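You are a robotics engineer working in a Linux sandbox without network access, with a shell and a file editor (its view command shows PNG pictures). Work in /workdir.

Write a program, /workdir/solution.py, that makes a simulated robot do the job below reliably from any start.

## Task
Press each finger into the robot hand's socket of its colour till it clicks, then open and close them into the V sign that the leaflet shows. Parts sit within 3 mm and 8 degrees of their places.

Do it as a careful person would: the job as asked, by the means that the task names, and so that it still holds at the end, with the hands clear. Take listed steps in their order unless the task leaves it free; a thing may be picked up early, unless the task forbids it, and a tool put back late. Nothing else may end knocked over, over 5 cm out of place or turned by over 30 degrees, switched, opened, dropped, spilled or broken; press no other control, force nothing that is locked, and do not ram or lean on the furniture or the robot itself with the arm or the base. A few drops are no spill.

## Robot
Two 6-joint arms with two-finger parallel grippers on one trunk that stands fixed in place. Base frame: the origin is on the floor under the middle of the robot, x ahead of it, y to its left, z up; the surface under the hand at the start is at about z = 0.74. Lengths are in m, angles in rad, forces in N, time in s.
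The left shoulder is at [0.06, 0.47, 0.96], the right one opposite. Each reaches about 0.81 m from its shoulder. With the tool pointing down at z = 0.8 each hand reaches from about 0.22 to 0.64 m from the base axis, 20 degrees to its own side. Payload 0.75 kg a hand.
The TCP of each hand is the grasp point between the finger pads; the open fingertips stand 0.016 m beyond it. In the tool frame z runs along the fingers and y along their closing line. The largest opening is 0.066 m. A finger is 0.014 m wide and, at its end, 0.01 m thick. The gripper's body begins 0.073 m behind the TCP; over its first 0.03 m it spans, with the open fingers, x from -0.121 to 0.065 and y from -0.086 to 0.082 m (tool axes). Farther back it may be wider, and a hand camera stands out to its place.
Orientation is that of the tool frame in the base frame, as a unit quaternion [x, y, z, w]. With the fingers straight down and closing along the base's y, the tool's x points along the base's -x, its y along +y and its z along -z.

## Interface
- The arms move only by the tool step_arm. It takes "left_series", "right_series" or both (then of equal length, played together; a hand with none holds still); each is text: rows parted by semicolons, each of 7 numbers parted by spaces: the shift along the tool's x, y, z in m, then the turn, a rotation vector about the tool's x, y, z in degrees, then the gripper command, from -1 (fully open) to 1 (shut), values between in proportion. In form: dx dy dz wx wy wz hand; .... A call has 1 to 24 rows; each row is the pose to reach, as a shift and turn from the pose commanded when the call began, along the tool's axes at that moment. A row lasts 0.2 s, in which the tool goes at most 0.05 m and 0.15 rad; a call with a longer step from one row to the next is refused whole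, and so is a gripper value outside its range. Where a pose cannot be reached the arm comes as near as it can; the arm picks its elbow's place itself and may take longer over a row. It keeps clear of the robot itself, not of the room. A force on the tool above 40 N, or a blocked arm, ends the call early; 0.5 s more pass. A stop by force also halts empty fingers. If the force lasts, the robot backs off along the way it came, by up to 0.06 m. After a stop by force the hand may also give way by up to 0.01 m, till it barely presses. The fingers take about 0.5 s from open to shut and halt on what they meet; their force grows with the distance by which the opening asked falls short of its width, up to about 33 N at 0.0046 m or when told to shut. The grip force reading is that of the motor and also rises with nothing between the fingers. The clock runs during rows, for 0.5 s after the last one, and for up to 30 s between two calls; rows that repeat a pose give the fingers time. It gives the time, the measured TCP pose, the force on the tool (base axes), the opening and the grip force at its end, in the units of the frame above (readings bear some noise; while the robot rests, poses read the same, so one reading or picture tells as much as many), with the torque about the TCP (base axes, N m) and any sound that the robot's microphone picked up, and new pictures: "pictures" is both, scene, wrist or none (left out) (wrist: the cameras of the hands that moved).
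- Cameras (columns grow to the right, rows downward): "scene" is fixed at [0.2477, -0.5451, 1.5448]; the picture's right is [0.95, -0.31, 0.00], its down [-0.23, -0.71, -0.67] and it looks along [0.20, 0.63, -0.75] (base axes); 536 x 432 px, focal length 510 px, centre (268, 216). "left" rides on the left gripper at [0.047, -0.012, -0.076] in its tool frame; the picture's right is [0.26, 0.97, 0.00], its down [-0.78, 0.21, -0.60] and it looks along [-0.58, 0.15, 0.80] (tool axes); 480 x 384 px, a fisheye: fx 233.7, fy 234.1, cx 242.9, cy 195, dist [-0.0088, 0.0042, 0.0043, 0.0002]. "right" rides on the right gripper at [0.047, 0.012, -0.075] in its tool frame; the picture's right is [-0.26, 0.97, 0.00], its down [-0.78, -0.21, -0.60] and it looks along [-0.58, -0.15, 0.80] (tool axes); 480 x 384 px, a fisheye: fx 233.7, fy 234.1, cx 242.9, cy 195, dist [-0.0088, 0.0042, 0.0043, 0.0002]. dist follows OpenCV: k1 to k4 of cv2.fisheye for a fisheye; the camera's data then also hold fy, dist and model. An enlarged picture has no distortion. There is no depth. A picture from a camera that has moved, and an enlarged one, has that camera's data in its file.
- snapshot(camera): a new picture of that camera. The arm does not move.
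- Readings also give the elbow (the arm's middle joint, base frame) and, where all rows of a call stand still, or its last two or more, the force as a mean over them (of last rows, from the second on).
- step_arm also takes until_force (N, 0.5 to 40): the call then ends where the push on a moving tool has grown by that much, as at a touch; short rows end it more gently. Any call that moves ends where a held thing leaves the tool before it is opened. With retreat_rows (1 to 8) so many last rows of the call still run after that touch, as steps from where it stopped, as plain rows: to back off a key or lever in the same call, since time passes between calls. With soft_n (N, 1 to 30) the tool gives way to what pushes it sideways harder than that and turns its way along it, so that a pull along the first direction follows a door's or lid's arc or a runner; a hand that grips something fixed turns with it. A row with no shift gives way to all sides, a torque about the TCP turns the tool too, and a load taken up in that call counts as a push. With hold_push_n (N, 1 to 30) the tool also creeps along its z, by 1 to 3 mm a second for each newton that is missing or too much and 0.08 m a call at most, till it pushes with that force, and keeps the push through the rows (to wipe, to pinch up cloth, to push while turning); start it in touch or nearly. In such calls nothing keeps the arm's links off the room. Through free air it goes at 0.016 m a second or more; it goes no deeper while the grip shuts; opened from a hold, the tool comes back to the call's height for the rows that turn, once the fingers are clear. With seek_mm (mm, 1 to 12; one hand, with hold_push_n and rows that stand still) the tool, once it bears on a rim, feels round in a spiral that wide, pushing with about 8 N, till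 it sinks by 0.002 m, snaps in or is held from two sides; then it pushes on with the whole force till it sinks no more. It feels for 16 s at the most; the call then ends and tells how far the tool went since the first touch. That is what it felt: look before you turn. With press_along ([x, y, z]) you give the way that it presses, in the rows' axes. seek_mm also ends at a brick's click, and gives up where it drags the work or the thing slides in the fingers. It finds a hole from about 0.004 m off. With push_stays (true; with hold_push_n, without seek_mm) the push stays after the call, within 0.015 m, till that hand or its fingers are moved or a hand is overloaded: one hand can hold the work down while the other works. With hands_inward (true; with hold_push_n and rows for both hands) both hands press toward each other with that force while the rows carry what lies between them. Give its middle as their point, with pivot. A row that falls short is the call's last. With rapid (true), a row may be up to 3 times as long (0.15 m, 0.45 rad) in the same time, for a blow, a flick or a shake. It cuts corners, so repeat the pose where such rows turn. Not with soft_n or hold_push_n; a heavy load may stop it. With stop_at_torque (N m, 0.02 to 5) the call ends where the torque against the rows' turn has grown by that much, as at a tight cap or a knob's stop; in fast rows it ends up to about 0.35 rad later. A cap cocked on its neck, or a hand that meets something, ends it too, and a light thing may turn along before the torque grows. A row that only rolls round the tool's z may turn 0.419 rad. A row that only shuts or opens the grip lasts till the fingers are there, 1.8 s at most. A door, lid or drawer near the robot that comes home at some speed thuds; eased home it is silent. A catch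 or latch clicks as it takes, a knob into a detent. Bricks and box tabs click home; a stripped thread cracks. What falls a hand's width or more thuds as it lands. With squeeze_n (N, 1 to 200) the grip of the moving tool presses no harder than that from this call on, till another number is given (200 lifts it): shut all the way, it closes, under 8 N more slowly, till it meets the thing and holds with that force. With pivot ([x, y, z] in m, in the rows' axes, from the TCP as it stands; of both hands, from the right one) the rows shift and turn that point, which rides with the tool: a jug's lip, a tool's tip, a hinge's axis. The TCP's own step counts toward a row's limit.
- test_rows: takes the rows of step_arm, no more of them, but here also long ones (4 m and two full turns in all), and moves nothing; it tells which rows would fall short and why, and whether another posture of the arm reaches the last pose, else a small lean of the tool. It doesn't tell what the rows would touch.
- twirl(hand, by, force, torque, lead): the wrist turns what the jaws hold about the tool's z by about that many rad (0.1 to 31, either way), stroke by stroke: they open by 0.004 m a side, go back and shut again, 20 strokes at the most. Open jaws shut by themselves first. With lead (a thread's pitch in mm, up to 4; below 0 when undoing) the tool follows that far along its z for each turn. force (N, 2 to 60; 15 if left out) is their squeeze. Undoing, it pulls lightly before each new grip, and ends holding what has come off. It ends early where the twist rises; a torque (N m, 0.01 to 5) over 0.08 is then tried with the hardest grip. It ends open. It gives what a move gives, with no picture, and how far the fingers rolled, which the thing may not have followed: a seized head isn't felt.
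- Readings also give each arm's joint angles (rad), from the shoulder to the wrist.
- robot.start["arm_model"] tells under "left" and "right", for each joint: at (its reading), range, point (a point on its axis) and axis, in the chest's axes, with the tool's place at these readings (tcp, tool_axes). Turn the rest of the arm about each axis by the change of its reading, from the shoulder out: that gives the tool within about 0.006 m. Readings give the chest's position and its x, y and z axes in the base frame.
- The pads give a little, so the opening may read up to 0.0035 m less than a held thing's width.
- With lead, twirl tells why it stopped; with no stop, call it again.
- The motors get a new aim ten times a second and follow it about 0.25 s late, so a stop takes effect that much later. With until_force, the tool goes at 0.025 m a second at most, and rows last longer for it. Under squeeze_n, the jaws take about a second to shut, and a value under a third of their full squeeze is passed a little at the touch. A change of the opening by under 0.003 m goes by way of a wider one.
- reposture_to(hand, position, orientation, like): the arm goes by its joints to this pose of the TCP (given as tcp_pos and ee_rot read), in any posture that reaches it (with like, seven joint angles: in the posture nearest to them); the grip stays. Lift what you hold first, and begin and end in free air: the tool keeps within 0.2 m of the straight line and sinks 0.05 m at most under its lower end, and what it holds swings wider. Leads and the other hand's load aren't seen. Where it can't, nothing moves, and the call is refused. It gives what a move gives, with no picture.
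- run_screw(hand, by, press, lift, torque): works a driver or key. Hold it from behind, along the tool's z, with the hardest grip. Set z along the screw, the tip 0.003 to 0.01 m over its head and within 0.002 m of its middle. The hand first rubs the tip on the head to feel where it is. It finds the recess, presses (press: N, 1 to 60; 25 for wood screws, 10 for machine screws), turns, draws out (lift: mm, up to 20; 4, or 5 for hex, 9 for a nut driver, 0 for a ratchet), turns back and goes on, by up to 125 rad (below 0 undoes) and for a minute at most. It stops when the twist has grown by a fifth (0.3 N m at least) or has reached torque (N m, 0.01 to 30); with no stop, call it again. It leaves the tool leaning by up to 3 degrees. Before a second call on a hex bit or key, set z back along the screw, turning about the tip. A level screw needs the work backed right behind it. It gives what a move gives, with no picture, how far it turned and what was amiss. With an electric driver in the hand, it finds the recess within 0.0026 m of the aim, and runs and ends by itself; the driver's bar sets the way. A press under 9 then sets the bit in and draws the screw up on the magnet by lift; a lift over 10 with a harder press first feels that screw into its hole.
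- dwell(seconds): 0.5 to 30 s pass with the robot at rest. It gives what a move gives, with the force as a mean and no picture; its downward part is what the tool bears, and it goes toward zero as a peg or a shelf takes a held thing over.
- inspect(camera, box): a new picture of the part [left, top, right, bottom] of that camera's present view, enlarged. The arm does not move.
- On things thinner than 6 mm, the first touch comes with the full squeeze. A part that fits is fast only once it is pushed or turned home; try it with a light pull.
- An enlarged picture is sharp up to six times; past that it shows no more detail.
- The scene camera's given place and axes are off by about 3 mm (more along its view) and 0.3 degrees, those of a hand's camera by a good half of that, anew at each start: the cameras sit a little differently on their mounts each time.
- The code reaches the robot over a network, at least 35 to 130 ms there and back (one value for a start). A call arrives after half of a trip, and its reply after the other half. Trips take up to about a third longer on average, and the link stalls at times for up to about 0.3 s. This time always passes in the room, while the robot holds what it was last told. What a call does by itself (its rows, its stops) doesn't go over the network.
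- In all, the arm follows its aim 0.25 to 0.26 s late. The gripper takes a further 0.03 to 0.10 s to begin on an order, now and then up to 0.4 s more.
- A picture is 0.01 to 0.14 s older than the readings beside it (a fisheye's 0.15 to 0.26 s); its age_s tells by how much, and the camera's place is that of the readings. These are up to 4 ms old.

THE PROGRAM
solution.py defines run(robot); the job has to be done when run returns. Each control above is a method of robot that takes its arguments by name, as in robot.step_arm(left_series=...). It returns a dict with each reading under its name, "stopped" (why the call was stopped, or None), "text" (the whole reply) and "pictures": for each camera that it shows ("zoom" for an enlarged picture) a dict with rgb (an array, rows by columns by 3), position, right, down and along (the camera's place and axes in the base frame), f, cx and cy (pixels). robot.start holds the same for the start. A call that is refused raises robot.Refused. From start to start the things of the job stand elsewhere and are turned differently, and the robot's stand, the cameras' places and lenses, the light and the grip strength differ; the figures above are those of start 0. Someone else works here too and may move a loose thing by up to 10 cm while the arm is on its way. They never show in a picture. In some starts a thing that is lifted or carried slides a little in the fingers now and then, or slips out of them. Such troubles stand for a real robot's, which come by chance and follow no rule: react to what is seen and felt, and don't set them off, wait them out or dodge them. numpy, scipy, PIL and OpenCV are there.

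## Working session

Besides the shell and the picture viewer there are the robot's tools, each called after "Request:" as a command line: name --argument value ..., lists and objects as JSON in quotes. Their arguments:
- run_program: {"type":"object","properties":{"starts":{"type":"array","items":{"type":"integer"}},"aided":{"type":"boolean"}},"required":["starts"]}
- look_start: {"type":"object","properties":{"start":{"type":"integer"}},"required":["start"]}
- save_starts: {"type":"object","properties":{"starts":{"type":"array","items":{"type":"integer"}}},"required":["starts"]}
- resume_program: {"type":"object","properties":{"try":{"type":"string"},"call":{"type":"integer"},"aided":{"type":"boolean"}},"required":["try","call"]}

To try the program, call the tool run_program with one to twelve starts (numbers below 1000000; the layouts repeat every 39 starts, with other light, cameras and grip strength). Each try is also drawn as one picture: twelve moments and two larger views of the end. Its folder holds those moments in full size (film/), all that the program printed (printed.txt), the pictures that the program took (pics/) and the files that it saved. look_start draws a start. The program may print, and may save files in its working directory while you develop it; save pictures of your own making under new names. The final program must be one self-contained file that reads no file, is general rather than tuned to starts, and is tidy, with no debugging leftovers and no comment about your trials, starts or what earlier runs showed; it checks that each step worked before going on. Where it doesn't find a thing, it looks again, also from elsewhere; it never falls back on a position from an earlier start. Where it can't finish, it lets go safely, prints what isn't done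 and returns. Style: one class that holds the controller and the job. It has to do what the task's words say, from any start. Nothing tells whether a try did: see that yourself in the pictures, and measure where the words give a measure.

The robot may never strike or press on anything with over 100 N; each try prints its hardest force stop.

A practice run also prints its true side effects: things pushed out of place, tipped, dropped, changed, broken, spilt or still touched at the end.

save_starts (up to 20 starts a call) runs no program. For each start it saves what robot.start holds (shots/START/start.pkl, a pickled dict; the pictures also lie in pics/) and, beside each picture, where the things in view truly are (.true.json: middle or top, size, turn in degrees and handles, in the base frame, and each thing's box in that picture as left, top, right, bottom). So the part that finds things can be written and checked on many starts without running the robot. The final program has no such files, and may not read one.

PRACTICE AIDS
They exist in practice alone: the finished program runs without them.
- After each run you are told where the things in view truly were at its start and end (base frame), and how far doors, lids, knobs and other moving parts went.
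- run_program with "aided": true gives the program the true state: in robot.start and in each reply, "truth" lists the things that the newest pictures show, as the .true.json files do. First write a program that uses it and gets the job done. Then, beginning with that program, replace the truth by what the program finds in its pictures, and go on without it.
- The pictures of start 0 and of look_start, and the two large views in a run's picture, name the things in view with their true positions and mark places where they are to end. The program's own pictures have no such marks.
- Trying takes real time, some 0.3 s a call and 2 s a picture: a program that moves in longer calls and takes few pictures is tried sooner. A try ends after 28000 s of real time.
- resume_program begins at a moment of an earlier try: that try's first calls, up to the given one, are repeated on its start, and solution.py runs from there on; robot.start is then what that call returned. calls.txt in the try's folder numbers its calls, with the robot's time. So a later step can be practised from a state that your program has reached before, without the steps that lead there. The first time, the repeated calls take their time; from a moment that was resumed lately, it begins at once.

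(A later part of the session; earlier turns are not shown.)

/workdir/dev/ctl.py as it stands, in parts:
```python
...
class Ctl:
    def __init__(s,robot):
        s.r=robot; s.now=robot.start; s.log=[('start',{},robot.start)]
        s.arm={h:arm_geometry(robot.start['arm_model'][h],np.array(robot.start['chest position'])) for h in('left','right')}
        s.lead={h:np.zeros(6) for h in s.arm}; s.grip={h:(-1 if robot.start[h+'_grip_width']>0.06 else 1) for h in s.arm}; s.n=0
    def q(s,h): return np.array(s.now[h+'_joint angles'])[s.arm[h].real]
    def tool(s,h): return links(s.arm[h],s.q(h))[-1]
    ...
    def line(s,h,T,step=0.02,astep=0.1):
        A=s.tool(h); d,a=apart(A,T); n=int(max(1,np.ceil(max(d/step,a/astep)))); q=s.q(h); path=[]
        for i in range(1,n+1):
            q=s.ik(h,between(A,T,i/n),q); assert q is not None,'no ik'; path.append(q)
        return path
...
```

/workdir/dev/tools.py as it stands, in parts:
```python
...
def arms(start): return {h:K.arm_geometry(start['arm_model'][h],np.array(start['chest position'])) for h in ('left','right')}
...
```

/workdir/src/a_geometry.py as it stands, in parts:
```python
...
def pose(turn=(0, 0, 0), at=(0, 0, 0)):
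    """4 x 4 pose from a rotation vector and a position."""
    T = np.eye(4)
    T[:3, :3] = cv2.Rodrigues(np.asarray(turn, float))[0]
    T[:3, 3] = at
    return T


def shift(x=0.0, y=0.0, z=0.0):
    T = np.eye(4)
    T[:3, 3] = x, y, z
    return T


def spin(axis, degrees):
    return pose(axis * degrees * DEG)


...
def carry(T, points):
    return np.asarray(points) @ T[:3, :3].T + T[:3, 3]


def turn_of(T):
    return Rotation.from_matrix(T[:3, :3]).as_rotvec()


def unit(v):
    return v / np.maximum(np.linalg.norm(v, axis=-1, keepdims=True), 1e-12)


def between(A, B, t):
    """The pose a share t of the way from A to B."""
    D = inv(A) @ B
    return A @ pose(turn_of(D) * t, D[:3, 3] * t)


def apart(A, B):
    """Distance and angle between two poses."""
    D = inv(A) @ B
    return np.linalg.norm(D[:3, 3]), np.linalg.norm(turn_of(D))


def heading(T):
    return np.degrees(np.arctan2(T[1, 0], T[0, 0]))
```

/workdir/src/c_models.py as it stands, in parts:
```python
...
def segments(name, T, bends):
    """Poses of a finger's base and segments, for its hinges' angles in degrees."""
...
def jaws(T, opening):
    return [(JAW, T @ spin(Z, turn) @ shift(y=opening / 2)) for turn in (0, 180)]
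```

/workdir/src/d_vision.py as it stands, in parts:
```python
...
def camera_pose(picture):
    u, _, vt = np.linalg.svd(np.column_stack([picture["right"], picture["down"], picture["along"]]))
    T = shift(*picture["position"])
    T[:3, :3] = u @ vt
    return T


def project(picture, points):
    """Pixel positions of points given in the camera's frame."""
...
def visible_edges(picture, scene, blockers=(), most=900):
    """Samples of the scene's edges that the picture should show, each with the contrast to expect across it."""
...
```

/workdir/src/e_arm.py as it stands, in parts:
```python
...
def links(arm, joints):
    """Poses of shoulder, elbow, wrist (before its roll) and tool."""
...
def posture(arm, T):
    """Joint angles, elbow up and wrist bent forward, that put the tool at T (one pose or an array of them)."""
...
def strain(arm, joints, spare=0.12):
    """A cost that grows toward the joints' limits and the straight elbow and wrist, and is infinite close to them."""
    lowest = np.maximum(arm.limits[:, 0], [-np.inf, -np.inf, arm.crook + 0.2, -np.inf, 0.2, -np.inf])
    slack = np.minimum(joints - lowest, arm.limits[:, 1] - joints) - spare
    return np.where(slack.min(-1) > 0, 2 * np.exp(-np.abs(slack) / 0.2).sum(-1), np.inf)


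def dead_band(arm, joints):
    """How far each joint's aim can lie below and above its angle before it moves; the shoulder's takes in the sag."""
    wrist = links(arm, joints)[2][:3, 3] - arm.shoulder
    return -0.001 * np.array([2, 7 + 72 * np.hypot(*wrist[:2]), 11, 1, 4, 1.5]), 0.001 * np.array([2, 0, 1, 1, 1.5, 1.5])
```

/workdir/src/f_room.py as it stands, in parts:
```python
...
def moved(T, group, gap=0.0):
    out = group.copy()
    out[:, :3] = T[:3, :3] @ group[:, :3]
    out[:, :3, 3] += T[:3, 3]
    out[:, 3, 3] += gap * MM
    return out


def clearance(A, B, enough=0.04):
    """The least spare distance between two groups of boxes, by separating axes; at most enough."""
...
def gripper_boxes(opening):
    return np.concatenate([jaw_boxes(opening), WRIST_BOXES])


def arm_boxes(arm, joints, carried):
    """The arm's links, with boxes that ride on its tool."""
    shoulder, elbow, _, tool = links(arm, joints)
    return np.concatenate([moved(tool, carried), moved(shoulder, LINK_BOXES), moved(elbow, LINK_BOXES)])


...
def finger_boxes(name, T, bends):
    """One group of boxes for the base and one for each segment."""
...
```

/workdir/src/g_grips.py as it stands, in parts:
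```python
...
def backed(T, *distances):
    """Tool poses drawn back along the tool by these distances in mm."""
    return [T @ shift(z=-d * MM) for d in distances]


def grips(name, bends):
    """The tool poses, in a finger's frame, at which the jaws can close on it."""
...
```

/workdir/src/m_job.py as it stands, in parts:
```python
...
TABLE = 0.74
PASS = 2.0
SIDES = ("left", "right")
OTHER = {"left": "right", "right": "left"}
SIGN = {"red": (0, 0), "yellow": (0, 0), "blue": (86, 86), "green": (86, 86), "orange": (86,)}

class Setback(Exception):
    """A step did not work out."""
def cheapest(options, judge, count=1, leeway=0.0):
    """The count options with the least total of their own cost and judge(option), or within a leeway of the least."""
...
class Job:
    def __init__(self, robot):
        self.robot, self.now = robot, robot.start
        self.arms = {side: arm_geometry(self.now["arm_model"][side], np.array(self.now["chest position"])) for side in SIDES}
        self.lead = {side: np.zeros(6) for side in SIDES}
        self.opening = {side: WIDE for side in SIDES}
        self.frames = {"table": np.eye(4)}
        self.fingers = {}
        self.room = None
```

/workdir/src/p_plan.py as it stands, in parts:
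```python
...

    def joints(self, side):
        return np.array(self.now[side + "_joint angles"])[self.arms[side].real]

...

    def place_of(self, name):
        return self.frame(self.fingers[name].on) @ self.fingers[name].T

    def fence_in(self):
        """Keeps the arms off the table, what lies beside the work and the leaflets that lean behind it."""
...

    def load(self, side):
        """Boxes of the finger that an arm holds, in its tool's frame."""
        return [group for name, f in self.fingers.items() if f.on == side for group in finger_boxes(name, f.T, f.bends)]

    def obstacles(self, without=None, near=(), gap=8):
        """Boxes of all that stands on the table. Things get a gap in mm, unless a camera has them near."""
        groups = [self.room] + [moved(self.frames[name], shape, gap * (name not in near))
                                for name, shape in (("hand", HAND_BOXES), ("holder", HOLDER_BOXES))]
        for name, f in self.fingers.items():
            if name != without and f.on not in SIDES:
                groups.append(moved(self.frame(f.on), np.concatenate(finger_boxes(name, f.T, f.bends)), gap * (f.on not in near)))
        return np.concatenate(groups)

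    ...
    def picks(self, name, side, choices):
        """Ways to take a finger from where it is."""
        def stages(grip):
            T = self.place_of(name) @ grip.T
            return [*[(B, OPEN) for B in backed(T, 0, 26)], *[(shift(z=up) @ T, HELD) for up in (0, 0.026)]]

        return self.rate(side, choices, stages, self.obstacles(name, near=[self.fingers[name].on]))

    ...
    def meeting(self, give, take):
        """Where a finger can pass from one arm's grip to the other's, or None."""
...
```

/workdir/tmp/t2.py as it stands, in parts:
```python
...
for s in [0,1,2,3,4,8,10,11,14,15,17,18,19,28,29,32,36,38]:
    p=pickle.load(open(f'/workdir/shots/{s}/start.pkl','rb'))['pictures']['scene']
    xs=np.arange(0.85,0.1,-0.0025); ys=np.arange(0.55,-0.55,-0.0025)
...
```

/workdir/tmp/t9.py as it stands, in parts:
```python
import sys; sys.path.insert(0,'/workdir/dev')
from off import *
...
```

```bash
cd /workdir; python3 - <<'E'
import re
s=open('src/m_job.py').read()
s=s.replace('''        self.frames = {"table": np.eye(4)}
        self.fingers = {}
        self.room = None
''','''        self.frames = {name: np.eye(4) for name in ("table", *SIDES)}
        self.fingers = {}
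        self.room = None
        self.chance = np.random.default_rng(0)
''')
s=s.replace('''SIGN = {''','''PARKED = {"left": shift(0.3, 0.45, 1.1) @ DOWN, "right": shift(0.3, -0.45, 1.1) @ DOWN}
STANDS = {"hand": (HAND, HAND_BOXES, 156 * MM), "holder": (HOLDER, HOLDER_BOXES, 36 * MM)}
SIGN = {''')
open('src/m_job.py','w').write(s)
s=open('src/p_plan.py').read()
a=s.index('    def joints(self'); b=s.index('    def place_of')
s=s[:a]+'''    def tool(self, side):
        return pose(Rotation.from_quat(self.now[side + "_ee_rot"]).as_rotvec(), self.now[side + "_tcp_pos"])

    def joints(self, side):
        return posture(self.arms[side], self.tool(side))

    def frame(self, name):
        """The pose of a stand, the table or an arm's tool, as the latest look has corrected it."""
        return self.frames[name] @ self.tool(name) if name in SIDES else self.frames[name]

'''+s[b:]
s=s.replace('''        groups = [self.room] + [moved(self.frames[name], shape, gap * (name not in near))
                                for name, shape in (("hand", HAND_BOXES), ("holder", HOLDER_BOXES))]
''','''        groups = [self.room] + [moved(self.frames[name], shape, gap * (name not in near)) for name, (_, shape, _) in STANDS.items()]
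''')
s=s.replace('''    def load(self, side):
        """Boxes of the finger that an arm holds, in its tool's frame."""
        return [group for name, f in self.fingers.items() if f.on == side for group in finger_boxes(name, f.T, f.bends)]
''','''    def level(self):
        """Sets the stands upright on the table again, since a look's corrections hold only near the pose it was taken from."""
        for name, (_, _, height) in STANDS.items():
            self.frames[name] = shift(*self.frames[name][:2, 3], TABLE + height) @ spin(Z, heading(self.frames[name]))
        self.frames.update({side: np.eye(4) for side in SIDES})

    def carried(self, side):
        """Boxes of a gripper and the finger that it holds, in its tool's frame."""
        load = [group for name, f in self.fingers.items() if f.on == side for group in finger_boxes(name, f.T, f.bends)]
        return np.concatenate([gripper_boxes(HELD if load else self.opening[side]), *load])

    def arm_room(self, side, gap):
        return moved(self.frames[side], arm_boxes(self.arms[side], self.joints(side), self.carried(side)), gap)
''')
open('src/p_plan.py','w').write(s)
E
cat > src/q_moves.py <<'E'

    # ------------------------------------------------------------ moving

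    def send(self, side, aims, **options):
        """Sends an arm's motors through these joint aims, one a row."""
        arm, grip = self.arms[side], np.clip(1 - 2 * self.opening[side] / WIDE, -1, 1)
        aimed = {s: self.joints(s) + self.lead[s] for s in SIDES}
        back = inv(links(arm, aimed[side])[-1])
        rows = [(*D[:3, 3], *turn_of(D) / DEG, grip) for D in (back @ links(arm, aim)[-1] for aim in aims)]
        series = "; ".join(" ".join("%.5f" % value for value in row) for row in rows)
        self.now = self.robot.step_arm(**{side + "_series": series}, **options)
        aimed[side] = self.joints(side) if self.now["stopped"] else aims[-1]
        self.lead = {s: aimed[s] - self.joints(s) for s in SIDES}
        self.heard += [line for line in self.now["text"].splitlines() if line.startswith("heard")]
        if self.now["stopped"]:
            raise Setback("the %s arm met something" % side)

    def follow(self, side, path, **options):
        """Takes an arm along a path of joint angles, with its aim ahead by what friction and sag hold back."""
        arm = self.arms[side]
        for i in range(0, len(path), 20):
            at, aims = self.joints(side), []
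            lead = self.lead[side] = np.clip(self.lead[side], *dead_band(arm, at))
            for joints in path[i:i + 20]:
                lead, at = np.clip(lead + 8 * (joints - at), *dead_band(arm, joints)), joints
                aims.append(joints + lead)
            self.send(side, aims + aims[-1:], **options)

    def go(self, side, poses, step=12 * MM, tolerance=None, **options):
        """Moves the tool in straight lines through these poses, and tries again till it is within a tolerance of the last."""
        for _ in range(4 if tolerance else 1):
            path = [between(A, B, t) for A, B in zip([self.tool(side), *poses], poses)
                    for n in [1 + int(max(np.array(apart(A, B)) / (step, 4 * step)))] for t in np.arange(1, n + 1) / n]
            joints = posture(self.arms[side], np.array([self.tool(side), *path]))
            if np.abs(np.diff(joints, axis=0)).max() > 0.6 or np.isinf(strain(self.arms[side], joints[-1], spare=0)):
                raise Setback("the %s arm can't reach" % side)
            self.follow(side, joints[1:], **options)
            poses = poses[-1:]
            if tolerance and apart(self.tool(side), poses[0])[0] < tolerance:
                break

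    def jaws_to(self, side, opening, squeeze=200):
        self.opening[side] = opening
        self.send(side, [self.joints(side) + self.lead[side]] * 2, squeeze_n=squeeze)

    def way_out(self, side, T, carried, obstacles):
        """Tool poses that lead from T to open space, mostly backward and up."""
        def gap(P):
            joints = posture(arm, P)
            return clearance(arm_boxes(arm, joints, carried), obstacles) if np.isfinite(strain(arm, joints, 0.06)) else -np.inf

        arm, way = self.arms[side], []
        back = -T[:3, 2]
        moves = [10 * MM * unit(ahead + aside) for ahead in (back, Z) for aside in (0, X, -X, Y, -Y, Z)] + [-10 * MM * X]
        while gap(T) < ROOMY and len(way) < 16:
            T = max((shift(*move) @ T for move in moves), key=lambda P: gap(P) + 0.15 * (P - T)[:3, 3] @ (back + Z))
            way.append(T)
        return way

    def travel(self, side, T):
        """Takes an arm through open space to a pose, on a short way that keeps well clear."""
        def sampled(corners):
            counts = [1 + int(stride(b - a)) for a, b in zip(corners, corners[1:])]
            return np.vstack([np.linspace(a, b, n + 1)[1:] for a, b, n in zip(corners, corners[1:], counts)])

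        def stride(change):
            return max(np.abs(change) @ (0.55, 0.55, 0.42, 0.15, 0.22, 0.06) / 0.04, np.abs(change).sum() / 0.13)

        def gap(joints):
            return clearance(arm_boxes(arm, joints, carried), obstacles, 0.06)

        def judge(option):
            cost = 0.0
            for joints in sampled(option.corners)[:-1]:
                spare = gap(joints)
                if spare < least or links(arm, joints)[-1][0, 3] < nearest:
                    return np.inf
                cost += 2 * (1 - spare / 0.06) ** 2
            return cost

        arm, carried = self.arms[side], self.carried(side)
        obstacles = np.concatenate([self.obstacles(), self.arm_room(OTHER[side], 20)])
        poses = np.array([self.tool(side), T])
        ends = posture(arm, poses)
        least, nearest = min(ROOMY, *map(gap, ends)) - 4 * MM, min(0.32, *poses[:, 0, 3]) - 0.01
        options = []
        for size in np.linspace(0, 0.25, 300):
            raised = poses.copy()
            raised[:, :3, 3] += size * (self.chance.normal(0, 0.5, (2, 3)) + Z * self.chance.random((2, 1)))
            vias = posture(arm, raised)
            vias += self.chance.random((2, 1)) * min(4 * size, 0.5) * (vias[::-1] - vias) * [0, 0, 0, 1, 1, 1]
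            corners = [ends[0], *vias, ends[1]]
            if size == 0 or np.isfinite(strain(arm, vias, 0.06)).all():
                options.append(SimpleNamespace(corners=corners, cost=sum(map(stride, np.diff(corners, axis=0)))))
        best = cheapest(options, judge, leeway=2.0)
        if not best:
            raise Setback("no free way for the %s arm" % side)
        self.follow(side, sampled(best[0].corners))

    def withdraw(self, side):
        """Takes an arm from close to things out into open space."""
        obstacles = np.concatenate([self.obstacles(gap=0), self.arm_room(OTHER[side], 0)])
        way = self.way_out(side, self.tool(side), self.carried(side), obstacles)
        if way:
            self.go(side, way, 20 * MM)

    def park(self, side):
        if apart(self.tool(side), PARKED[side])[0] > 0.03:
            self.travel(side, PARKED[side])
E
cat > src/r_look.py <<'E'

    # ------------------------------------------------------------ looking

    def close_up(self, side, focus):
        """An enlarged picture from an arm's camera, centred on a point."""
        lens = self.robot.start["pictures"][side]
        point = carry(inv(self.tool(side) @ self.mounts[side]), focus)
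        half = np.clip(0.09 * lens["f"] / np.linalg.norm(point), 60, 125)
        middle = np.clip(project(lens, point), half, np.array(lens["rgb"].shape[1::-1]) - half)
        box = [float(round(value)) for value in (*(middle - half), *(middle + half))]
        return self.robot.inspect(camera=side, box=box)["pictures"]["zoom"]

    def shown(self, frames, fingers):
        """(body, pose) pairs of the stands among these frames, and of these fingers."""
        pairs = [(STANDS[name][0], T) for name, T in frames.items() if name in STANDS]
        for name, f in fingers.items():
            pairs += zip(FINGERS[name].bodies, segments(name, frames[f.on] @ f.T, f.bends))
        return pairs

    def match(self, picture, focus, loose, span=0):
        """Fits the loose frames and fingers to a picture, turning them about the focus.

        loose tells for each how far it may be off: in degrees, in mm and, for a finger, in degrees at its hinges.
        """
        def state(x):
            frames, fingers, x = dict(before), dict(inside), list(x)
            for name in sorted(loose, key=FINGERS.__contains__):
                turn, slide, bends = np.split(x[slots[name]:slots[name] + len(spreads[name])], [3, 6])
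                nudge = shift(*focus) @ pose(turn * DEG, slide * MM) @ shift(*-focus)
                if name in FINGERS:
                    f, base = fingers[name], before[fingers[name].on]
                    fingers[name] = SimpleNamespace(on=f.on, T=inv(base) @ nudge @ base @ f.T, bends=f.bends + bends)
                else:
                    frames[name] = nudge @ before[name]
            return frames, fingers

        def build(x):
            frames, fingers = state(x)
            wanted = {name: T for name, T in frames.items() if name in loose or name not in STANDS or name in bearers}
            return [(thing, camera @ T) for thing, T in self.shown(wanted, fingers)]

        camera, before = inv(camera_pose(picture)), {name: self.frame(name) for name in self.frames}
        inside = {name: f for name, f in self.fingers.items() if name in loose or f.on in loose}
        bearers = {f.on for f in inside.values()}
        spreads = {name: np.repeat(s, (3, 3, len(FINGERS[name].lengths) if name in FINGERS else 0)[:len(s)])
                   for name, s in loose.items()}
        slots = dict(zip(spreads, np.cumsum([0, *map(len, spreads.values())])))
        rest = {name: f for name, f in self.fingers.items() if name not in inside and f.on in SIDES}
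        blockers = self.shown({side: before[side] for side in SIDES}, rest)
        blockers += [jaw for side in SIDES for jaw in jaws(before[side], self.now[side + "_grip_width"])]
        views, spread = [(picture, build, [(thing, camera @ T) for thing, T in blockers])], np.concatenate([*spreads.values()])
        result = fit(views, spread, span)
        if span:
            result = fit(views, spread, start=result.x)
        result.views, (result.frames, result.fingers) = views, state(result.x)
        return result

    def adopt(self, result):
        self.fingers.update(result.fingers)
        self.frames.update({name: T @ inv(self.tool(name)) if name in SIDES else T for name, T in result.frames.items()})

    def look(self, side, focus, loose, span=0):
        """Corrects the loose frames and fingers by a picture from an arm's camera."""
        result = self.match(self.close_up(side, focus), focus, loose, span)
        if result.share < FOUND:
            raise Setback("the %s camera doesn't find the %s" % (side, " and ".join(loose)))
        self.adopt(result)
        return result
E
cat > src/s_fetch.py <<'E'

    # ------------------------------------------------------------ from the holder into the hand

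    def come_near(self, side, anchor, poses, focus):
        """Brings the tool from afar to the last of these poses and corrects their anchor frame on the way.

        The poses and the focus, which the camera is to watch, are given in the anchor's frame.
        """
        obstacles = np.concatenate([self.obstacles(), self.arm_room(OTHER[side], 0)])
        base = self.frame(anchor)
        way = [inv(base) @ T for T in self.way_out(side, base @ poses[0], self.carried(side), obstacles)[::-1]] + poses
        self.travel(side, base @ way[0])
        self.look(side, carry(base, focus), {anchor: (3, 10)}, span=50)
        for leg in way[:-len(poses)], poses:
            if leg:
                self.go(side, [self.frame(anchor) @ T for T in leg])
                self.look(side, carry(self.frame(anchor), focus), {anchor: (1, 3)}, span=12)

    def home_in(self, side, target, focus, loose, tolerance):
        """Moves to target() and looks again, till the tool is within a tolerance of what the picture then asks for."""
        for _ in range(4):
            self.go(side, [target()], 6 * MM, tolerance)
            self.look(side, focus, loose)
            if apart(self.tool(side), target())[0] < 1.5 * tolerance:
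                return

    def take(self, name, side, grip):
        """Closes an arm's jaws on a finger."""
        anchor = self.fingers[name].on
        self.jaws_to(side, OPEN)
        T = self.fingers[name].T @ grip.T
        self.come_near(side, anchor, backed(T, 26), T[:3, 3])
        focus, loose = carry(self.frame(anchor), T[:3, 3]), {anchor: (1, 2), name: (2, 0.7, 3)}
        self.look(side, focus, loose)
        for back in (18, 0):
            self.home_in(side, lambda: backed(self.place_of(name) @ grip.T, back)[0], focus, loose, 1.0 * MM)
        self.jaws_to(side, SHUT)
        if not 14 * MM < self.now[side + "_grip_width"] < 20 * MM:
            raise Setback("the grip on the %s finger failed" % name)
        f = self.fingers[name]
        f.on, f.T = side, inv(self.tool(side)) @ self.place_of(name)

    def check_hold(self, name, spread):
        side = self.fingers[name].on
        if self.now[side + "_grip_width"] < 12 * MM:
            raise Setback("the %s finger slipped out" % name)
        self.look(side, self.tool(side)[:3, 3], {name: spread}, span=12)

    def let_go(self, side):
        self.jaws_to(side, OPEN)
        self.go(side, backed(self.tool(side), 26))
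        self.withdraw(side)
        self.level()

    def pick(self, name, option):
        side = option.side
        self.park(OTHER[side])
        self.take(name, side, option.grip)
        self.go(side, [shift(z=26 * MM) @ self.tool(side)], 6 * MM)
        self.withdraw(side)
        self.level()
        self.check_hold(name, (3, 2, 4))

    def pass_on(self, name, plan):
        giver, taker = plan.start.side, plan.next.side
        self.park(taker)
        self.travel(giver, plan.meeting.T @ plan.start.grip.T)
        self.check_hold(name, (2, 1, 3))
        self.take(name, taker, plan.next.grip)
        self.let_go(giver)
        self.check_hold(name, (3, 2, 4))

    def set_in(self, name):
        """Lowers a held finger into its socket."""
        def above(height):
            return self.frames["hand"] @ socket @ shift(z=height * MM) @ inv(self.fingers[name].T)

        side, socket = self.fingers[name].on, FINGERS[name].socket
        self.park(OTHER[side])
        self.come_near(side, "hand", [inv(self.frames["hand"]) @ above(40)], socket[:3, 3])
        focus, loose = carry(self.frames["hand"], socket[:3, 3]), {"hand": (1, 2), name: (1.5, 1, 2)}
        self.look(side, focus, loose)
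        for height, tolerance in ((26, 1.2), (17, 0.7)):
            self.home_in(side, lambda: above(height), focus, loose, tolerance * MM)
        for height in (10, 4):
            self.go(side, [above(height)], 2 * MM)
            self.look(side, focus, loose)

    def offset(self, name):
        """A finger's pose relative to its seat."""
        return inv(self.frames["hand"] @ FINGERS[name].socket) @ self.place_of(name)

    def press(self, name):
        """Presses a held finger down its socket till it clicks."""
        side, arm = self.fingers[name].on, self.arms[self.fingers[name].on]
        focus = carry(self.frames["hand"], FINGERS[name].socket[:3, 3])
        self.heard.clear()
        for _ in range(9):
            aim = links(arm, self.joints(side) + self.lead[side])[-1]
            self.send(side, [posture(arm, shift(*-down * MM * self.frames["hand"][:3, 2]) @ aim) for down in (1.5, 3, 3)])
            self.look(side, focus, {"hand": (1, 2), name: (1.5, 1, 2)})
            if any("snap" in sound for sound in self.heard):
                break
        else:
            raise Setback("the %s finger didn't click" % name)

    def release(self, name):
        """Leaves a held finger in its socket."""
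        f = self.fingers[name]
        side, arm, at = f.on, self.arms[f.on], self.joints(f.on)
        self.send(side, [at + np.mean(dead_band(arm, at), 0)] * 2)
        f.on, f.T = "hand", inv(self.frames["hand"]) @ self.place_of(name)
        self.let_go(side)
        self.clicked.add(name) if any("snap" in sound for sound in self.heard) else None
        if name in self.clicked:
            f.T = FINGERS[name].socket

    def held_as(self, name):
        f = self.fingers[name]
        grip = min(grips(name, f.bends), key=lambda g: np.dot(apart(g.T, inv(f.T)), (100, 3)))
        grip.T = inv(f.T)
        return SimpleNamespace(side=f.on, grip=grip, total=0.0)

    def fetch(self, name, plan):
        self.pick(name, plan.start)
        for _ in range(5):
            plan = self.fetch_plan(name, [self.held_as(name)], grips(name, self.fingers[name].bends))
            if plan is None:
                raise Setback("no way to set the %s finger in" % name)
            if plan.next is None:
                break
            self.pass_on(name, plan)
        self.heard.clear()
        self.set_in(name)
        if plan.start.grip.presses and not self.heard:
            self.press(name)
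        self.release(name)
E
python3 - <<'E'
s=open('/workdir/src/m_job.py').read()
s=s.replace('''        self.chance =''','''        self.mounts = {side: inv(self.tool(side)) @ camera_pose(self.now["pictures"][side]) for side in SIDES}
        self.heard, self.clicked = [], set()
        self.chance =''').replace('PASS = 2.0\n','PASS = 2.0\nROOMY = 18 * MM\nFOUND = 0.35\n')
open('/workdir/src/m_job.py','w').write(s)
E
cat > dev/aid.py <<'E'
"dev wrapper: tracing, overlays, truth"
import glob as _g, sys, os, pickle, time, traceback, linecache
sys.path.insert(0,'/workdir/dev'); sys.path.insert(0,'/workdir')
_src=''.join(open(f).read() for f in sorted(_g.glob('/workdir/src/*.py')))
linecache.cache['SOL']=(len(_src),None,_src.splitlines(True),'SOL')
exec(compile(_src,'SOL','exec'))
np.set_printoptions(precision=4, suppress=True, linewidth=250)
def pr(T): return '(%s mm, %s deg)'%(np.round(T[:3,3]*1000,1),np.round(np.degrees(turn_of(T)),1))
def overlay(pic,scene,blockers=(),scale=1.25):
    e=visible_edges(pic,scene,blockers,most=3000); im=cv2.resize(pic['rgb'],None,fx=scale,fy=scale,interpolation=cv2.INTER_CUBIC)
    for p,n,c,r in zip(e.pixel,e.normal,e.channel,e.rise):
        q=(p+0.5)*scale-0.5; t=np.array([n[1],-n[0]])*1.2
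        col=(0,255,255) if c!=WHITE else ((255,0,255) if r==0 else (0,255,0))
        cv2.line(im,tuple(np.round((q-t)*16).astype(int)),tuple(np.round((q+t)*16).astype(int)),col,1,cv2.LINE_AA,4)
    return im
def tilt(T): return int(round(np.degrees(np.arccos(np.clip(-T[2,2],-1,1)))))
def stilt(g):
    z=g.T[:3,2]; return int(round(np.degrees(np.arctan2(z[1] if abs(g.T[0,1])>0.7 else -z[0],-z[2]))))
def gs(o): return '%s%s%d%s%d'%(o.side[0].upper(),o.grip.kind[0],o.grip.part,'x' if o.grip.sideways else 'y',stilt(o.grip))+('' if o.grip.presses else '*')
def ps(p):
    if p is None: return 'NONE'
    out=gs(p.start); n=p.next
    while n is not None: out+='>'+gs(n); n=getattr(n,'next',None)
    return '%.1f %s'%(p.total,out)
WORD=dict(blue='little finger',red='index finger',green='ring finger',yellow='long finger',orange='thumb')
LOG=open('trace.txt','w') if os.getcwd()!='/workdir' else sys.stdout
def log(*a): print(*a,file=LOG,flush=True)
class Spy:
    "counts calls, keeps truth"
    def __init__(s,robot):
        s.r=robot; s.start=robot.start; s.Refused=getattr(robot,'Refused',Exception); s.n=0; s.truth={}; s.note(robot.start)
    def note(s,r):
        for t in r.get('truth',[]) or []: s.truth[t['name']]=t
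    def __getattr__(s,name):
        def f(**k):
            r=getattr(s.r,name)(**k); s.n+=1; s.note(r)
            extra=[l[:230] for l in r['text'].split('\n') if not l.startswith(('left_','right_','clock','chest','truth','right joints','left joints','stops so')) and 'f, cx and cy' not in l and l.strip()]
            if name=='step_arm':
                h='left' if 'left_series' in k else 'right'
                log('  #%d t=%.0f %s rows %d p'%(s.n,r['clock'],h[0].upper(),k[h+'_series'].count(';')+1),np.array(r[h+'_tcp_pos']),'F',r[h+'_force'],'w %.1f'%(r[h+'_grip_width']*1000),'ff',r[h+'_finger_force'],*extra)
            elif extra: log('  #%d'%s.n,name,*extra)
            return r
        return f
def traced(cls,names):
    for n in names:
        def wrap(n=n,f=getattr(cls,n)):
            def g(s,*a,**k):
                log('>',n,*[x for x in a if isinstance(x,(str,int,float))],'[call %d]'%s.robot.n); return f(s,*a,**k)
            return g
        if hasattr(cls,n): setattr(cls,n,wrap())
class Dev(Job):
    nov=0
    def match(s,picture,focus,loose,span=0):
        r=Job.match(s,picture,focus,loose,span); s.nov+=1; p,build,bl=r.views[0]
        cv2.imwrite('ov%03d.jpg'%s.nov,overlay(p,build(r.x),bl)[...,::-1],[cv2.IMWRITE_JPEG_QUALITY,88])
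        log('  ov%03d'%s.nov,'+'.join(loose),'span',span,'share %.2f n %d'%(r.share,r.found),'x',' '.join('%.1f'%v for v in r.x),'| err',' '.join('%.1f'%v for v in r.error))
        return r
    def look(s,side,focus,loose,span=0):
        r=Job.look(s,side,focus,loose,span)
        for n in loose:
            if n in FINGERS:
                t=[s.robot.truth.get(WORD[n]+x,{}).get('now') for x in(' link',' tip')]
                log('      ',n,s.fingers[n].on,'bends',s.fingers[n].bends.round(1),'true',t,*(['seat',pr(s.offset(n))] if 'hand' in loose else []))
        return r
    def fetch_plan(s,name,starts,choices):
        t=time.time(); p=Job.fetch_plan(s,name,starts,choices); log('plan',name,ps(p),'%.0fs'%(time.time()-t)); return p
    def from_truth(s):
        for side in SIDES:
            s.send(side,[s.joints(side)])
        th=s.robot.truth
        if 'printed robot hand' not in th or 'printed thumb' not in th: s.robot.snapshot(camera='scene')
        H=th['printed robot hand']; T=th['printed thumb']
        s.frames['hand'],s.frames['holder']=shift(*H['centre'][:2],0.896)@spin(Z,H['yaw']), shift(*T['centre'][:2],0.776)@spin(Z,T['yaw'])
        for n,f in FINGERS.items():
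            c=n in('blue','yellow')
            s.fingers[n]=SimpleNamespace(on='holder',T=f.slot@spin(X,3*c),bends=np.full(len(f.lengths),85.*c))
        s.fence_in()
traced(Dev,['travel','withdraw','park','come_near','home_in','take','check_hold','let_go','pick','pass_on','set_in','press','release'])
E
cat > solution.py <<'E'
import sys; sys.path.insert(0,'/workdir/dev')
from aid import *
AFTER={'green':('blue','yellow'),'red':('yellow',)}
def run(robot):
    j=Dev(Spy(robot)); j.from_truth(); todo=['blue','yellow','green','red','orange']
    try:
        while todo:
            for n in todo:
                if any(m in todo for m in AFTER.get(n,())): continue
                ch=grips(n,j.fingers[n].bends)
                p=j.fetch_plan(n,[o for side in SIDES for o in j.picks(n,side,ch)],ch)
                if p: break
            if p is None: print('no plan',todo); break
            print(n,ps(p)); j.fetch(n,p); todo.remove(n); print('clicked',j.clicked)
    except Exception as e:
        log(traceback.format_exc()); print(repr(e))
E
python3 -c "
import sys; sys.path.insert(0,'dev')
import aid"
```

```text
(no output)
```

Request:
run_program --starts '[20]' --aided true

```text
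start 20: the program ran to its end; ended at 25 s after 9 calls; force stops 0; side effects: none; picture: runs/015_start20/film.png
truly, at the start (base frame, m): printed robot hand middle [0.4, 0.079, 0.818], turned -19.0 degrees; printed index finger middle [0.324, -0.137, 0.78], turned -66.0 degrees; printed long finger middle [0.379, -0.263, 0.78], turned -66.0 degrees; printed ring finger middle [0.361, -0.221, 0.78], turned -66.0 degrees; printed little finger middle [0.305, -0.095, 0.78], turned -66.0 degrees; printed thumb middle [0.343, -0.179, 0.78], turned -66.0 degrees; ring finger tip middle [0.358, -0.214, 0.852], turned to 0.0 degrees (shut 0.0, open 95.0); ring finger link middle [0.36, -0.218, 0.814], turned to 0.0 degrees (shut 0.0, open 95.0); index finger tip middle [0.329, -0.147, 0.85], turned to 0.0 degrees (shut 0.0, open 95.0); long finger link middle [0.358, -0.272, 0.795], turned to 85.0 degrees (shut 0.0, open 95.0); thumb tip middle [0.343, -0.179, 0.82], turned to 0.0 degrees (shut 0.0, open 95.0); long finger tip middle [0.336, -0.284, 0.777], turned to 85.0 degrees (shut 0.0, open 95.0); index finger link middle [0.326, -0.14, 0.814], turned to 0.0 degrees (shut 0.0, open 95.0); finger holder middle [0.35, -0.175, 0.758], turned -66.0 degrees; little finger link middle [0.289, -0.102, 0.795], turned to 85.0 degrees (shut 0.0, open 95.0); green plug middle [0.291, 0.235, 0.746], turned 180.0 degrees
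truly, at the end (base frame, m): printed robot hand middle [0.4, 0.079, 0.818], turned -19.0 degrees; printed index finger middle [0.324, -0.137, 0.78], turned -66.0 degrees; printed long finger middle [0.379, -0.263, 0.78], turned -66.0 degrees; printed ring finger middle [0.361, -0.221, 0.78], turned -66.0 degrees; printed little finger middle [0.305, -0.095, 0.78], turned -66.0 degrees; printed thumb middle [0.343, -0.179, 0.78], turned -66.0 degrees; little finger link middle [0.289, -0.102, 0.795], turned to 85.0 degrees (shut 0.0, open 95.0); little finger tip middle [0.272, -0.111, 0.782], turned to 85.0 degrees (shut 0.0, open 95.0); index finger link middle [0.326, -0.14, 0.814], turned to 0.0 degrees (shut 0.0, open 95.0); index finger tip middle [0.329, -0.147, 0.85], turned to 0.0 degrees (shut 0.0, open 95.0); thumb tip middle [0.343, -0.179, 0.82], turned to 0.0 degrees (shut 0.0, open 95.0); finger holder middle [0.35, -0.175, 0.758], turned -66.0 degrees; ring finger tip middle [0.358, -0.214, 0.852], turned to 0.0 degrees (shut 0.0, open 95.0); ring finger link middle [0.36, -0.218, 0.814], turned to 0.0 degrees (shut 0.0, open 95.0); long finger link middle [0.358, -0.272, 0.795], turned to 85.0 degrees (shut 0.0, open 95.0); long finger tip middle [0.336, -0.284, 0.777], turned to 85.0 degrees (shut 0.0, open 95.0)
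truly, parts that move: ring finger tip turns from 0 (shut) to 95 (open) degrees: 0 at the start, 0 to 0 on the way, 0 at the end; ring finger link turns from 0 (shut) to 95 (open) degrees: 0 at the start, 0 to 0 on the way, 0 at the end; index finger tip turns from 0 (shut) to 95 (open) degrees: 0 at the start, 0 to 0 on the way, 0 at the end; long finger link turns from 0 (shut) to 95 (open) degrees: 85 at the start, 85 to 85 on the way, 85 at the end; thumb tip turns from 0 (shut) to 95 (open) degrees: 0 at the start, 0 to 0 on the way, 0 at the end; long finger tip turns from 0 (shut) to 95 (open) degrees: 85 at the start, 85 to 85 on the way, 85 at the end; index finger link turns from 0 (shut) to 95 (open) degrees: 0 at the start, 0 to 0 on the way, 0 at the end; little finger link turns from 0 (shut) to 95 (open) degrees: 85 at the start, 85 to 85 on the way, 85 at the end
blue 2.9 Rk1x25*
Setback("the right camera doesn't find the holder")
```

```bash
cd /workdir/runs/015_start20; cat trace.txt | cut -c1-220; ls
```

```text
  #1 t=1 L rows 1 p [0.2711 0.1037 1.0738] F [-2.6, 3.2, -1.8] w 66.1 ff 0.1
  #2 t=2 R rows 1 p [ 0.396  -0.2909  1.0807] F [-2.0, -0.7, -0.9] w 66.1 ff 0.1
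plan blue 2.9 Rk1x25* 0s
> pick blue [call 2]
> park left [call 2]
> travel left [call 2]
  #3 t=8 L rows 21 p [0.34   0.3414 1.108 ] F [7.3, -3.1, 2.4] w 66.1 ff 0.1
  #4 t=11 L rows 13 p [0.2968 0.4525 1.1023] F [4.6, 1.0, 1.4] w 66.1 ff 0.0
> take blue right [call 4]
  #5 t=13 R rows 2 p [ 0.3961 -0.2907  1.0809] F [4.3, 2.6, 3.8] w 29.0 ff 0.1
> come_near right holder [call 5]
> travel right [call 5]
  #6 t=19 R rows 21 p [ 0.3631 -0.1216  1.0191] F [0.9, 0.4, 3.3] w 29.0 ff 0.0
  #7 t=24 R rows 21 p [ 0.2548 -0.1068  0.8472] F [1.8, 7.2, -3.3] w 29.0 ff 0.1
  #8 t=25 R rows 2 p [ 0.2475 -0.1138  0.8431] F [2.3, 6.2, -2.7] w 29.0 ff 0.1
  ov001 holder span 50 share 0.18 n 397 x 1.0 3.2 -0.5 -1.5 -3.5 -6.7 | err 0.7 0.8 0.4 1.0 0.5 1.5
Traceback (most recent call last):
  File "solution.py", line 14, in run
    print(n,ps(p)); j.fetch(n,p); todo.remove(n); print('clicked',j.clicked)
                    ~~~~~~~^^^^^
  File "SOL", line 1151, in fetch
    self.pick(name, plan.start)
    ~~~~~~~~~^^^^^^^^^^^^^^^^^^
  File "/workdir/dev/aid.py", line 48, in g
    log('>',n,*[x for x in a if isinstance(x,(str,int,float))],'[call %d]'%s.robot.n); return f(s,*a,**k)
                                                                                              ~^^^^^^^^^^
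  File "SOL", line 1084, in pick
    self.take(name, side, option.grip)
    ~~~~~~~~~^^^^^^^^^^^^^^^^^^^^^^^^^
  File "/workdir/dev/aid.py", line 48, in g
    log('>',n,*[x for x in a if isinstance(x,(str,int,float))],'[call %d]'%s.robot.n); return f(s,*a,**k)
                                                                                              ~^^^^^^^^^^
  File "SOL", line 1058, in take
    self.come_near(side, anchor, backed(T, 26), T[:3, 3])
    ~~~~~~~~~~~~~~^^^^^^^^^^^^^^^^^^^^^^^^^^^^^^^^^^^^^^^
  File "/workdir/dev/aid.py", line 48, in g
    log('>',n,*[x for x in a if isinstance(x,(str,int,float))],'[call %d]'%s.robot.n); return f(s,*a,**k)
                                                                                              ~^^^^^^^^^^
  File "SOL", line 1039, in come_near
    self.look(side, carry(base, focus), {anchor: (3, 10)}, span=50)
    ~~~~~~~~~^^^^^^^^^^^^^^^^^^^^^^^^^^^^^^^^^^^^^^^^^^^^^^^^^^^^^^
  File "/workdir/dev/aid.py", line 59, in look
    r=Job.look(s,side,focus,loose,span)
  File "SOL", line 1024, in look
    raise Setback("the %s camera doesn't find the %s" % (side, " and ".join(loose)))
aid.Setback: the right camera doesn't find the holder

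calls.txt
film
film.png
ov001.jpg
pics
printed.txt
solution.py
trace.txt
```

View /workdir/runs/015_start20/ov001.jpg

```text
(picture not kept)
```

```bash
cd /workdir; python3 - <<'E'
s=open('dev/aid.py').read()
s=s.replace('''        r=Job.match(s,picture,focus,loose,span); s.nov+=1; p,build,bl=r.views[0]
''','''        s.nov+=1
        pickle.dump(dict(picture={k:v for k,v in picture.items() if k!='gradients'},focus=focus,loose=loose,span=span,frames=s.frames,fingers=s.fingers,now={k:v for k,v in s.now.items() if k not in('pictures','truth')},truth=s.robot.truth,opening=s.opening),open('lk%03d.pkl'%s.nov,'wb'))
        t=time.time(); r=Job.match(s,picture,focus,loose,span); p,build,bl=r.views[0]
''').replace("' '.join('%.1f'%v for v in r.error))","' '.join('%.1f'%v for v in r.error),'%.1fs'%(time.time()-t))")
s+='''
def replay(run,n):
    import glob
    d=pickle.load(open(glob.glob('/workdir/runs/%s*/lk%03d.pkl'%(run,n))[0],'rb'))
    j=Job.__new__(Job); j.frames,j.fingers,j.now,j.opening=d['frames'],d['fingers'],d['now'],d['opening']
    return j,SimpleNamespace(**d)
def show(r):
    p,build,bl=r.views[0]; return overlay(p,build(r.x),bl)
'''
open('dev/aid.py','w').write(s)
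E
```

```text
(no output)
```

Request:
run_program --starts '[20]' --aided true

```text
start 20: the program ran to its end; ended at 25 s after 9 calls; force stops 0; side effects: none; picture: runs/016_start20/film.png
truly, at the start (base frame, m): printed robot hand middle [0.4, 0.079, 0.818], turned -19.0 degrees; printed index finger middle [0.324, -0.137, 0.78], turned -66.0 degrees; printed long finger middle [0.379, -0.263, 0.78], turned -66.0 degrees; printed ring finger middle [0.361, -0.221, 0.78], turned -66.0 degrees; printed little finger middle [0.305, -0.095, 0.78], turned -66.0 degrees; printed thumb middle [0.343, -0.179, 0.78], turned -66.0 degrees; ring finger tip middle [0.358, -0.214, 0.852], turned to 0.0 degrees (shut 0.0, open 95.0); ring finger link middle [0.36, -0.218, 0.814], turned to 0.0 degrees (shut 0.0, open 95.0); index finger tip middle [0.329, -0.147, 0.85], turned to 0.0 degrees (shut 0.0, open 95.0); long finger link middle [0.358, -0.272, 0.795], turned to 85.0 degrees (shut 0.0, open 95.0); thumb tip middle [0.343, -0.179, 0.82], turned to 0.0 degrees (shut 0.0, open 95.0); long finger tip middle [0.336, -0.284, 0.777], turned to 85.0 degrees (shut 0.0, open 95.0); index finger link middle [0.326, -0.14, 0.814], turned to 0.0 degrees (shut 0.0, open 95.0); finger holder middle [0.35, -0.175, 0.758], turned -66.0 degrees; little finger link middle [0.289, -0.102, 0.795], turned to 85.0 degrees (shut 0.0, open 95.0); green plug middle [0.291, 0.235, 0.746], turned 180.0 degrees
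truly, at the end (base frame, m): printed robot hand middle [0.4, 0.079, 0.818], turned -19.0 degrees; printed index finger middle [0.324, -0.137, 0.78], turned -66.0 degrees; printed long finger middle [0.379, -0.263, 0.78], turned -66.0 degrees; printed ring finger middle [0.361, -0.221, 0.78], turned -66.0 degrees; printed little finger middle [0.305, -0.095, 0.78], turned -66.0 degrees; printed thumb middle [0.343, -0.179, 0.78], turned -66.0 degrees; little finger link middle [0.289, -0.102, 0.795], turned to 85.0 degrees (shut 0.0, open 95.0); little finger tip middle [0.272, -0.111, 0.782], turned to 85.0 degrees (shut 0.0, open 95.0); index finger link middle [0.326, -0.14, 0.814], turned to 0.0 degrees (shut 0.0, open 95.0); index finger tip middle [0.329, -0.147, 0.85], turned to 0.0 degrees (shut 0.0, open 95.0); thumb tip middle [0.343, -0.179, 0.82], turned to 0.0 degrees (shut 0.0, open 95.0); finger holder middle [0.35, -0.175, 0.758], turned -66.0 degrees; ring finger tip middle [0.358, -0.214, 0.852], turned to 0.0 degrees (shut 0.0, open 95.0); ring finger link middle [0.36, -0.218, 0.814], turned to 0.0 degrees (shut 0.0, open 95.0); long finger link middle [0.358, -0.272, 0.795], turned to 85.0 degrees (shut 0.0, open 95.0); long finger tip middle [0.336, -0.284, 0.777], turned to 85.0 degrees (shut 0.0, open 95.0)
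truly, parts that move: ring finger tip turns from 0 (shut) to 95 (open) degrees: 0 at the start, 0 to 0 on the way, 0 at the end; ring finger link turns from 0 (shut) to 95 (open) degrees: 0 at the start, 0 to 0 on the way, 0 at the end; index finger tip turns from 0 (shut) to 95 (open) degrees: 0 at the start, 0 to 0 on the way, 0 at the end; long finger link turns from 0 (shut) to 95 (open) degrees: 85 at the start, 85 to 85 on the way, 85 at the end; thumb tip turns from 0 (shut) to 95 (open) degrees: 0 at the start, 0 to 0 on the way, 0 at the end; long finger tip turns from 0 (shut) to 95 (open) degrees: 85 at the start, 85 to 85 on the way, 85 at the end; index finger link turns from 0 (shut) to 95 (open) degrees: 0 at the start, 0 to 0 on the way, 0 at the end; little finger link turns from 0 (shut) to 95 (open) degrees: 85 at the start, 85 to 85 on the way, 85 at the end
blue 2.9 Rk1x25*
Setback("the right camera doesn't find the holder")
```

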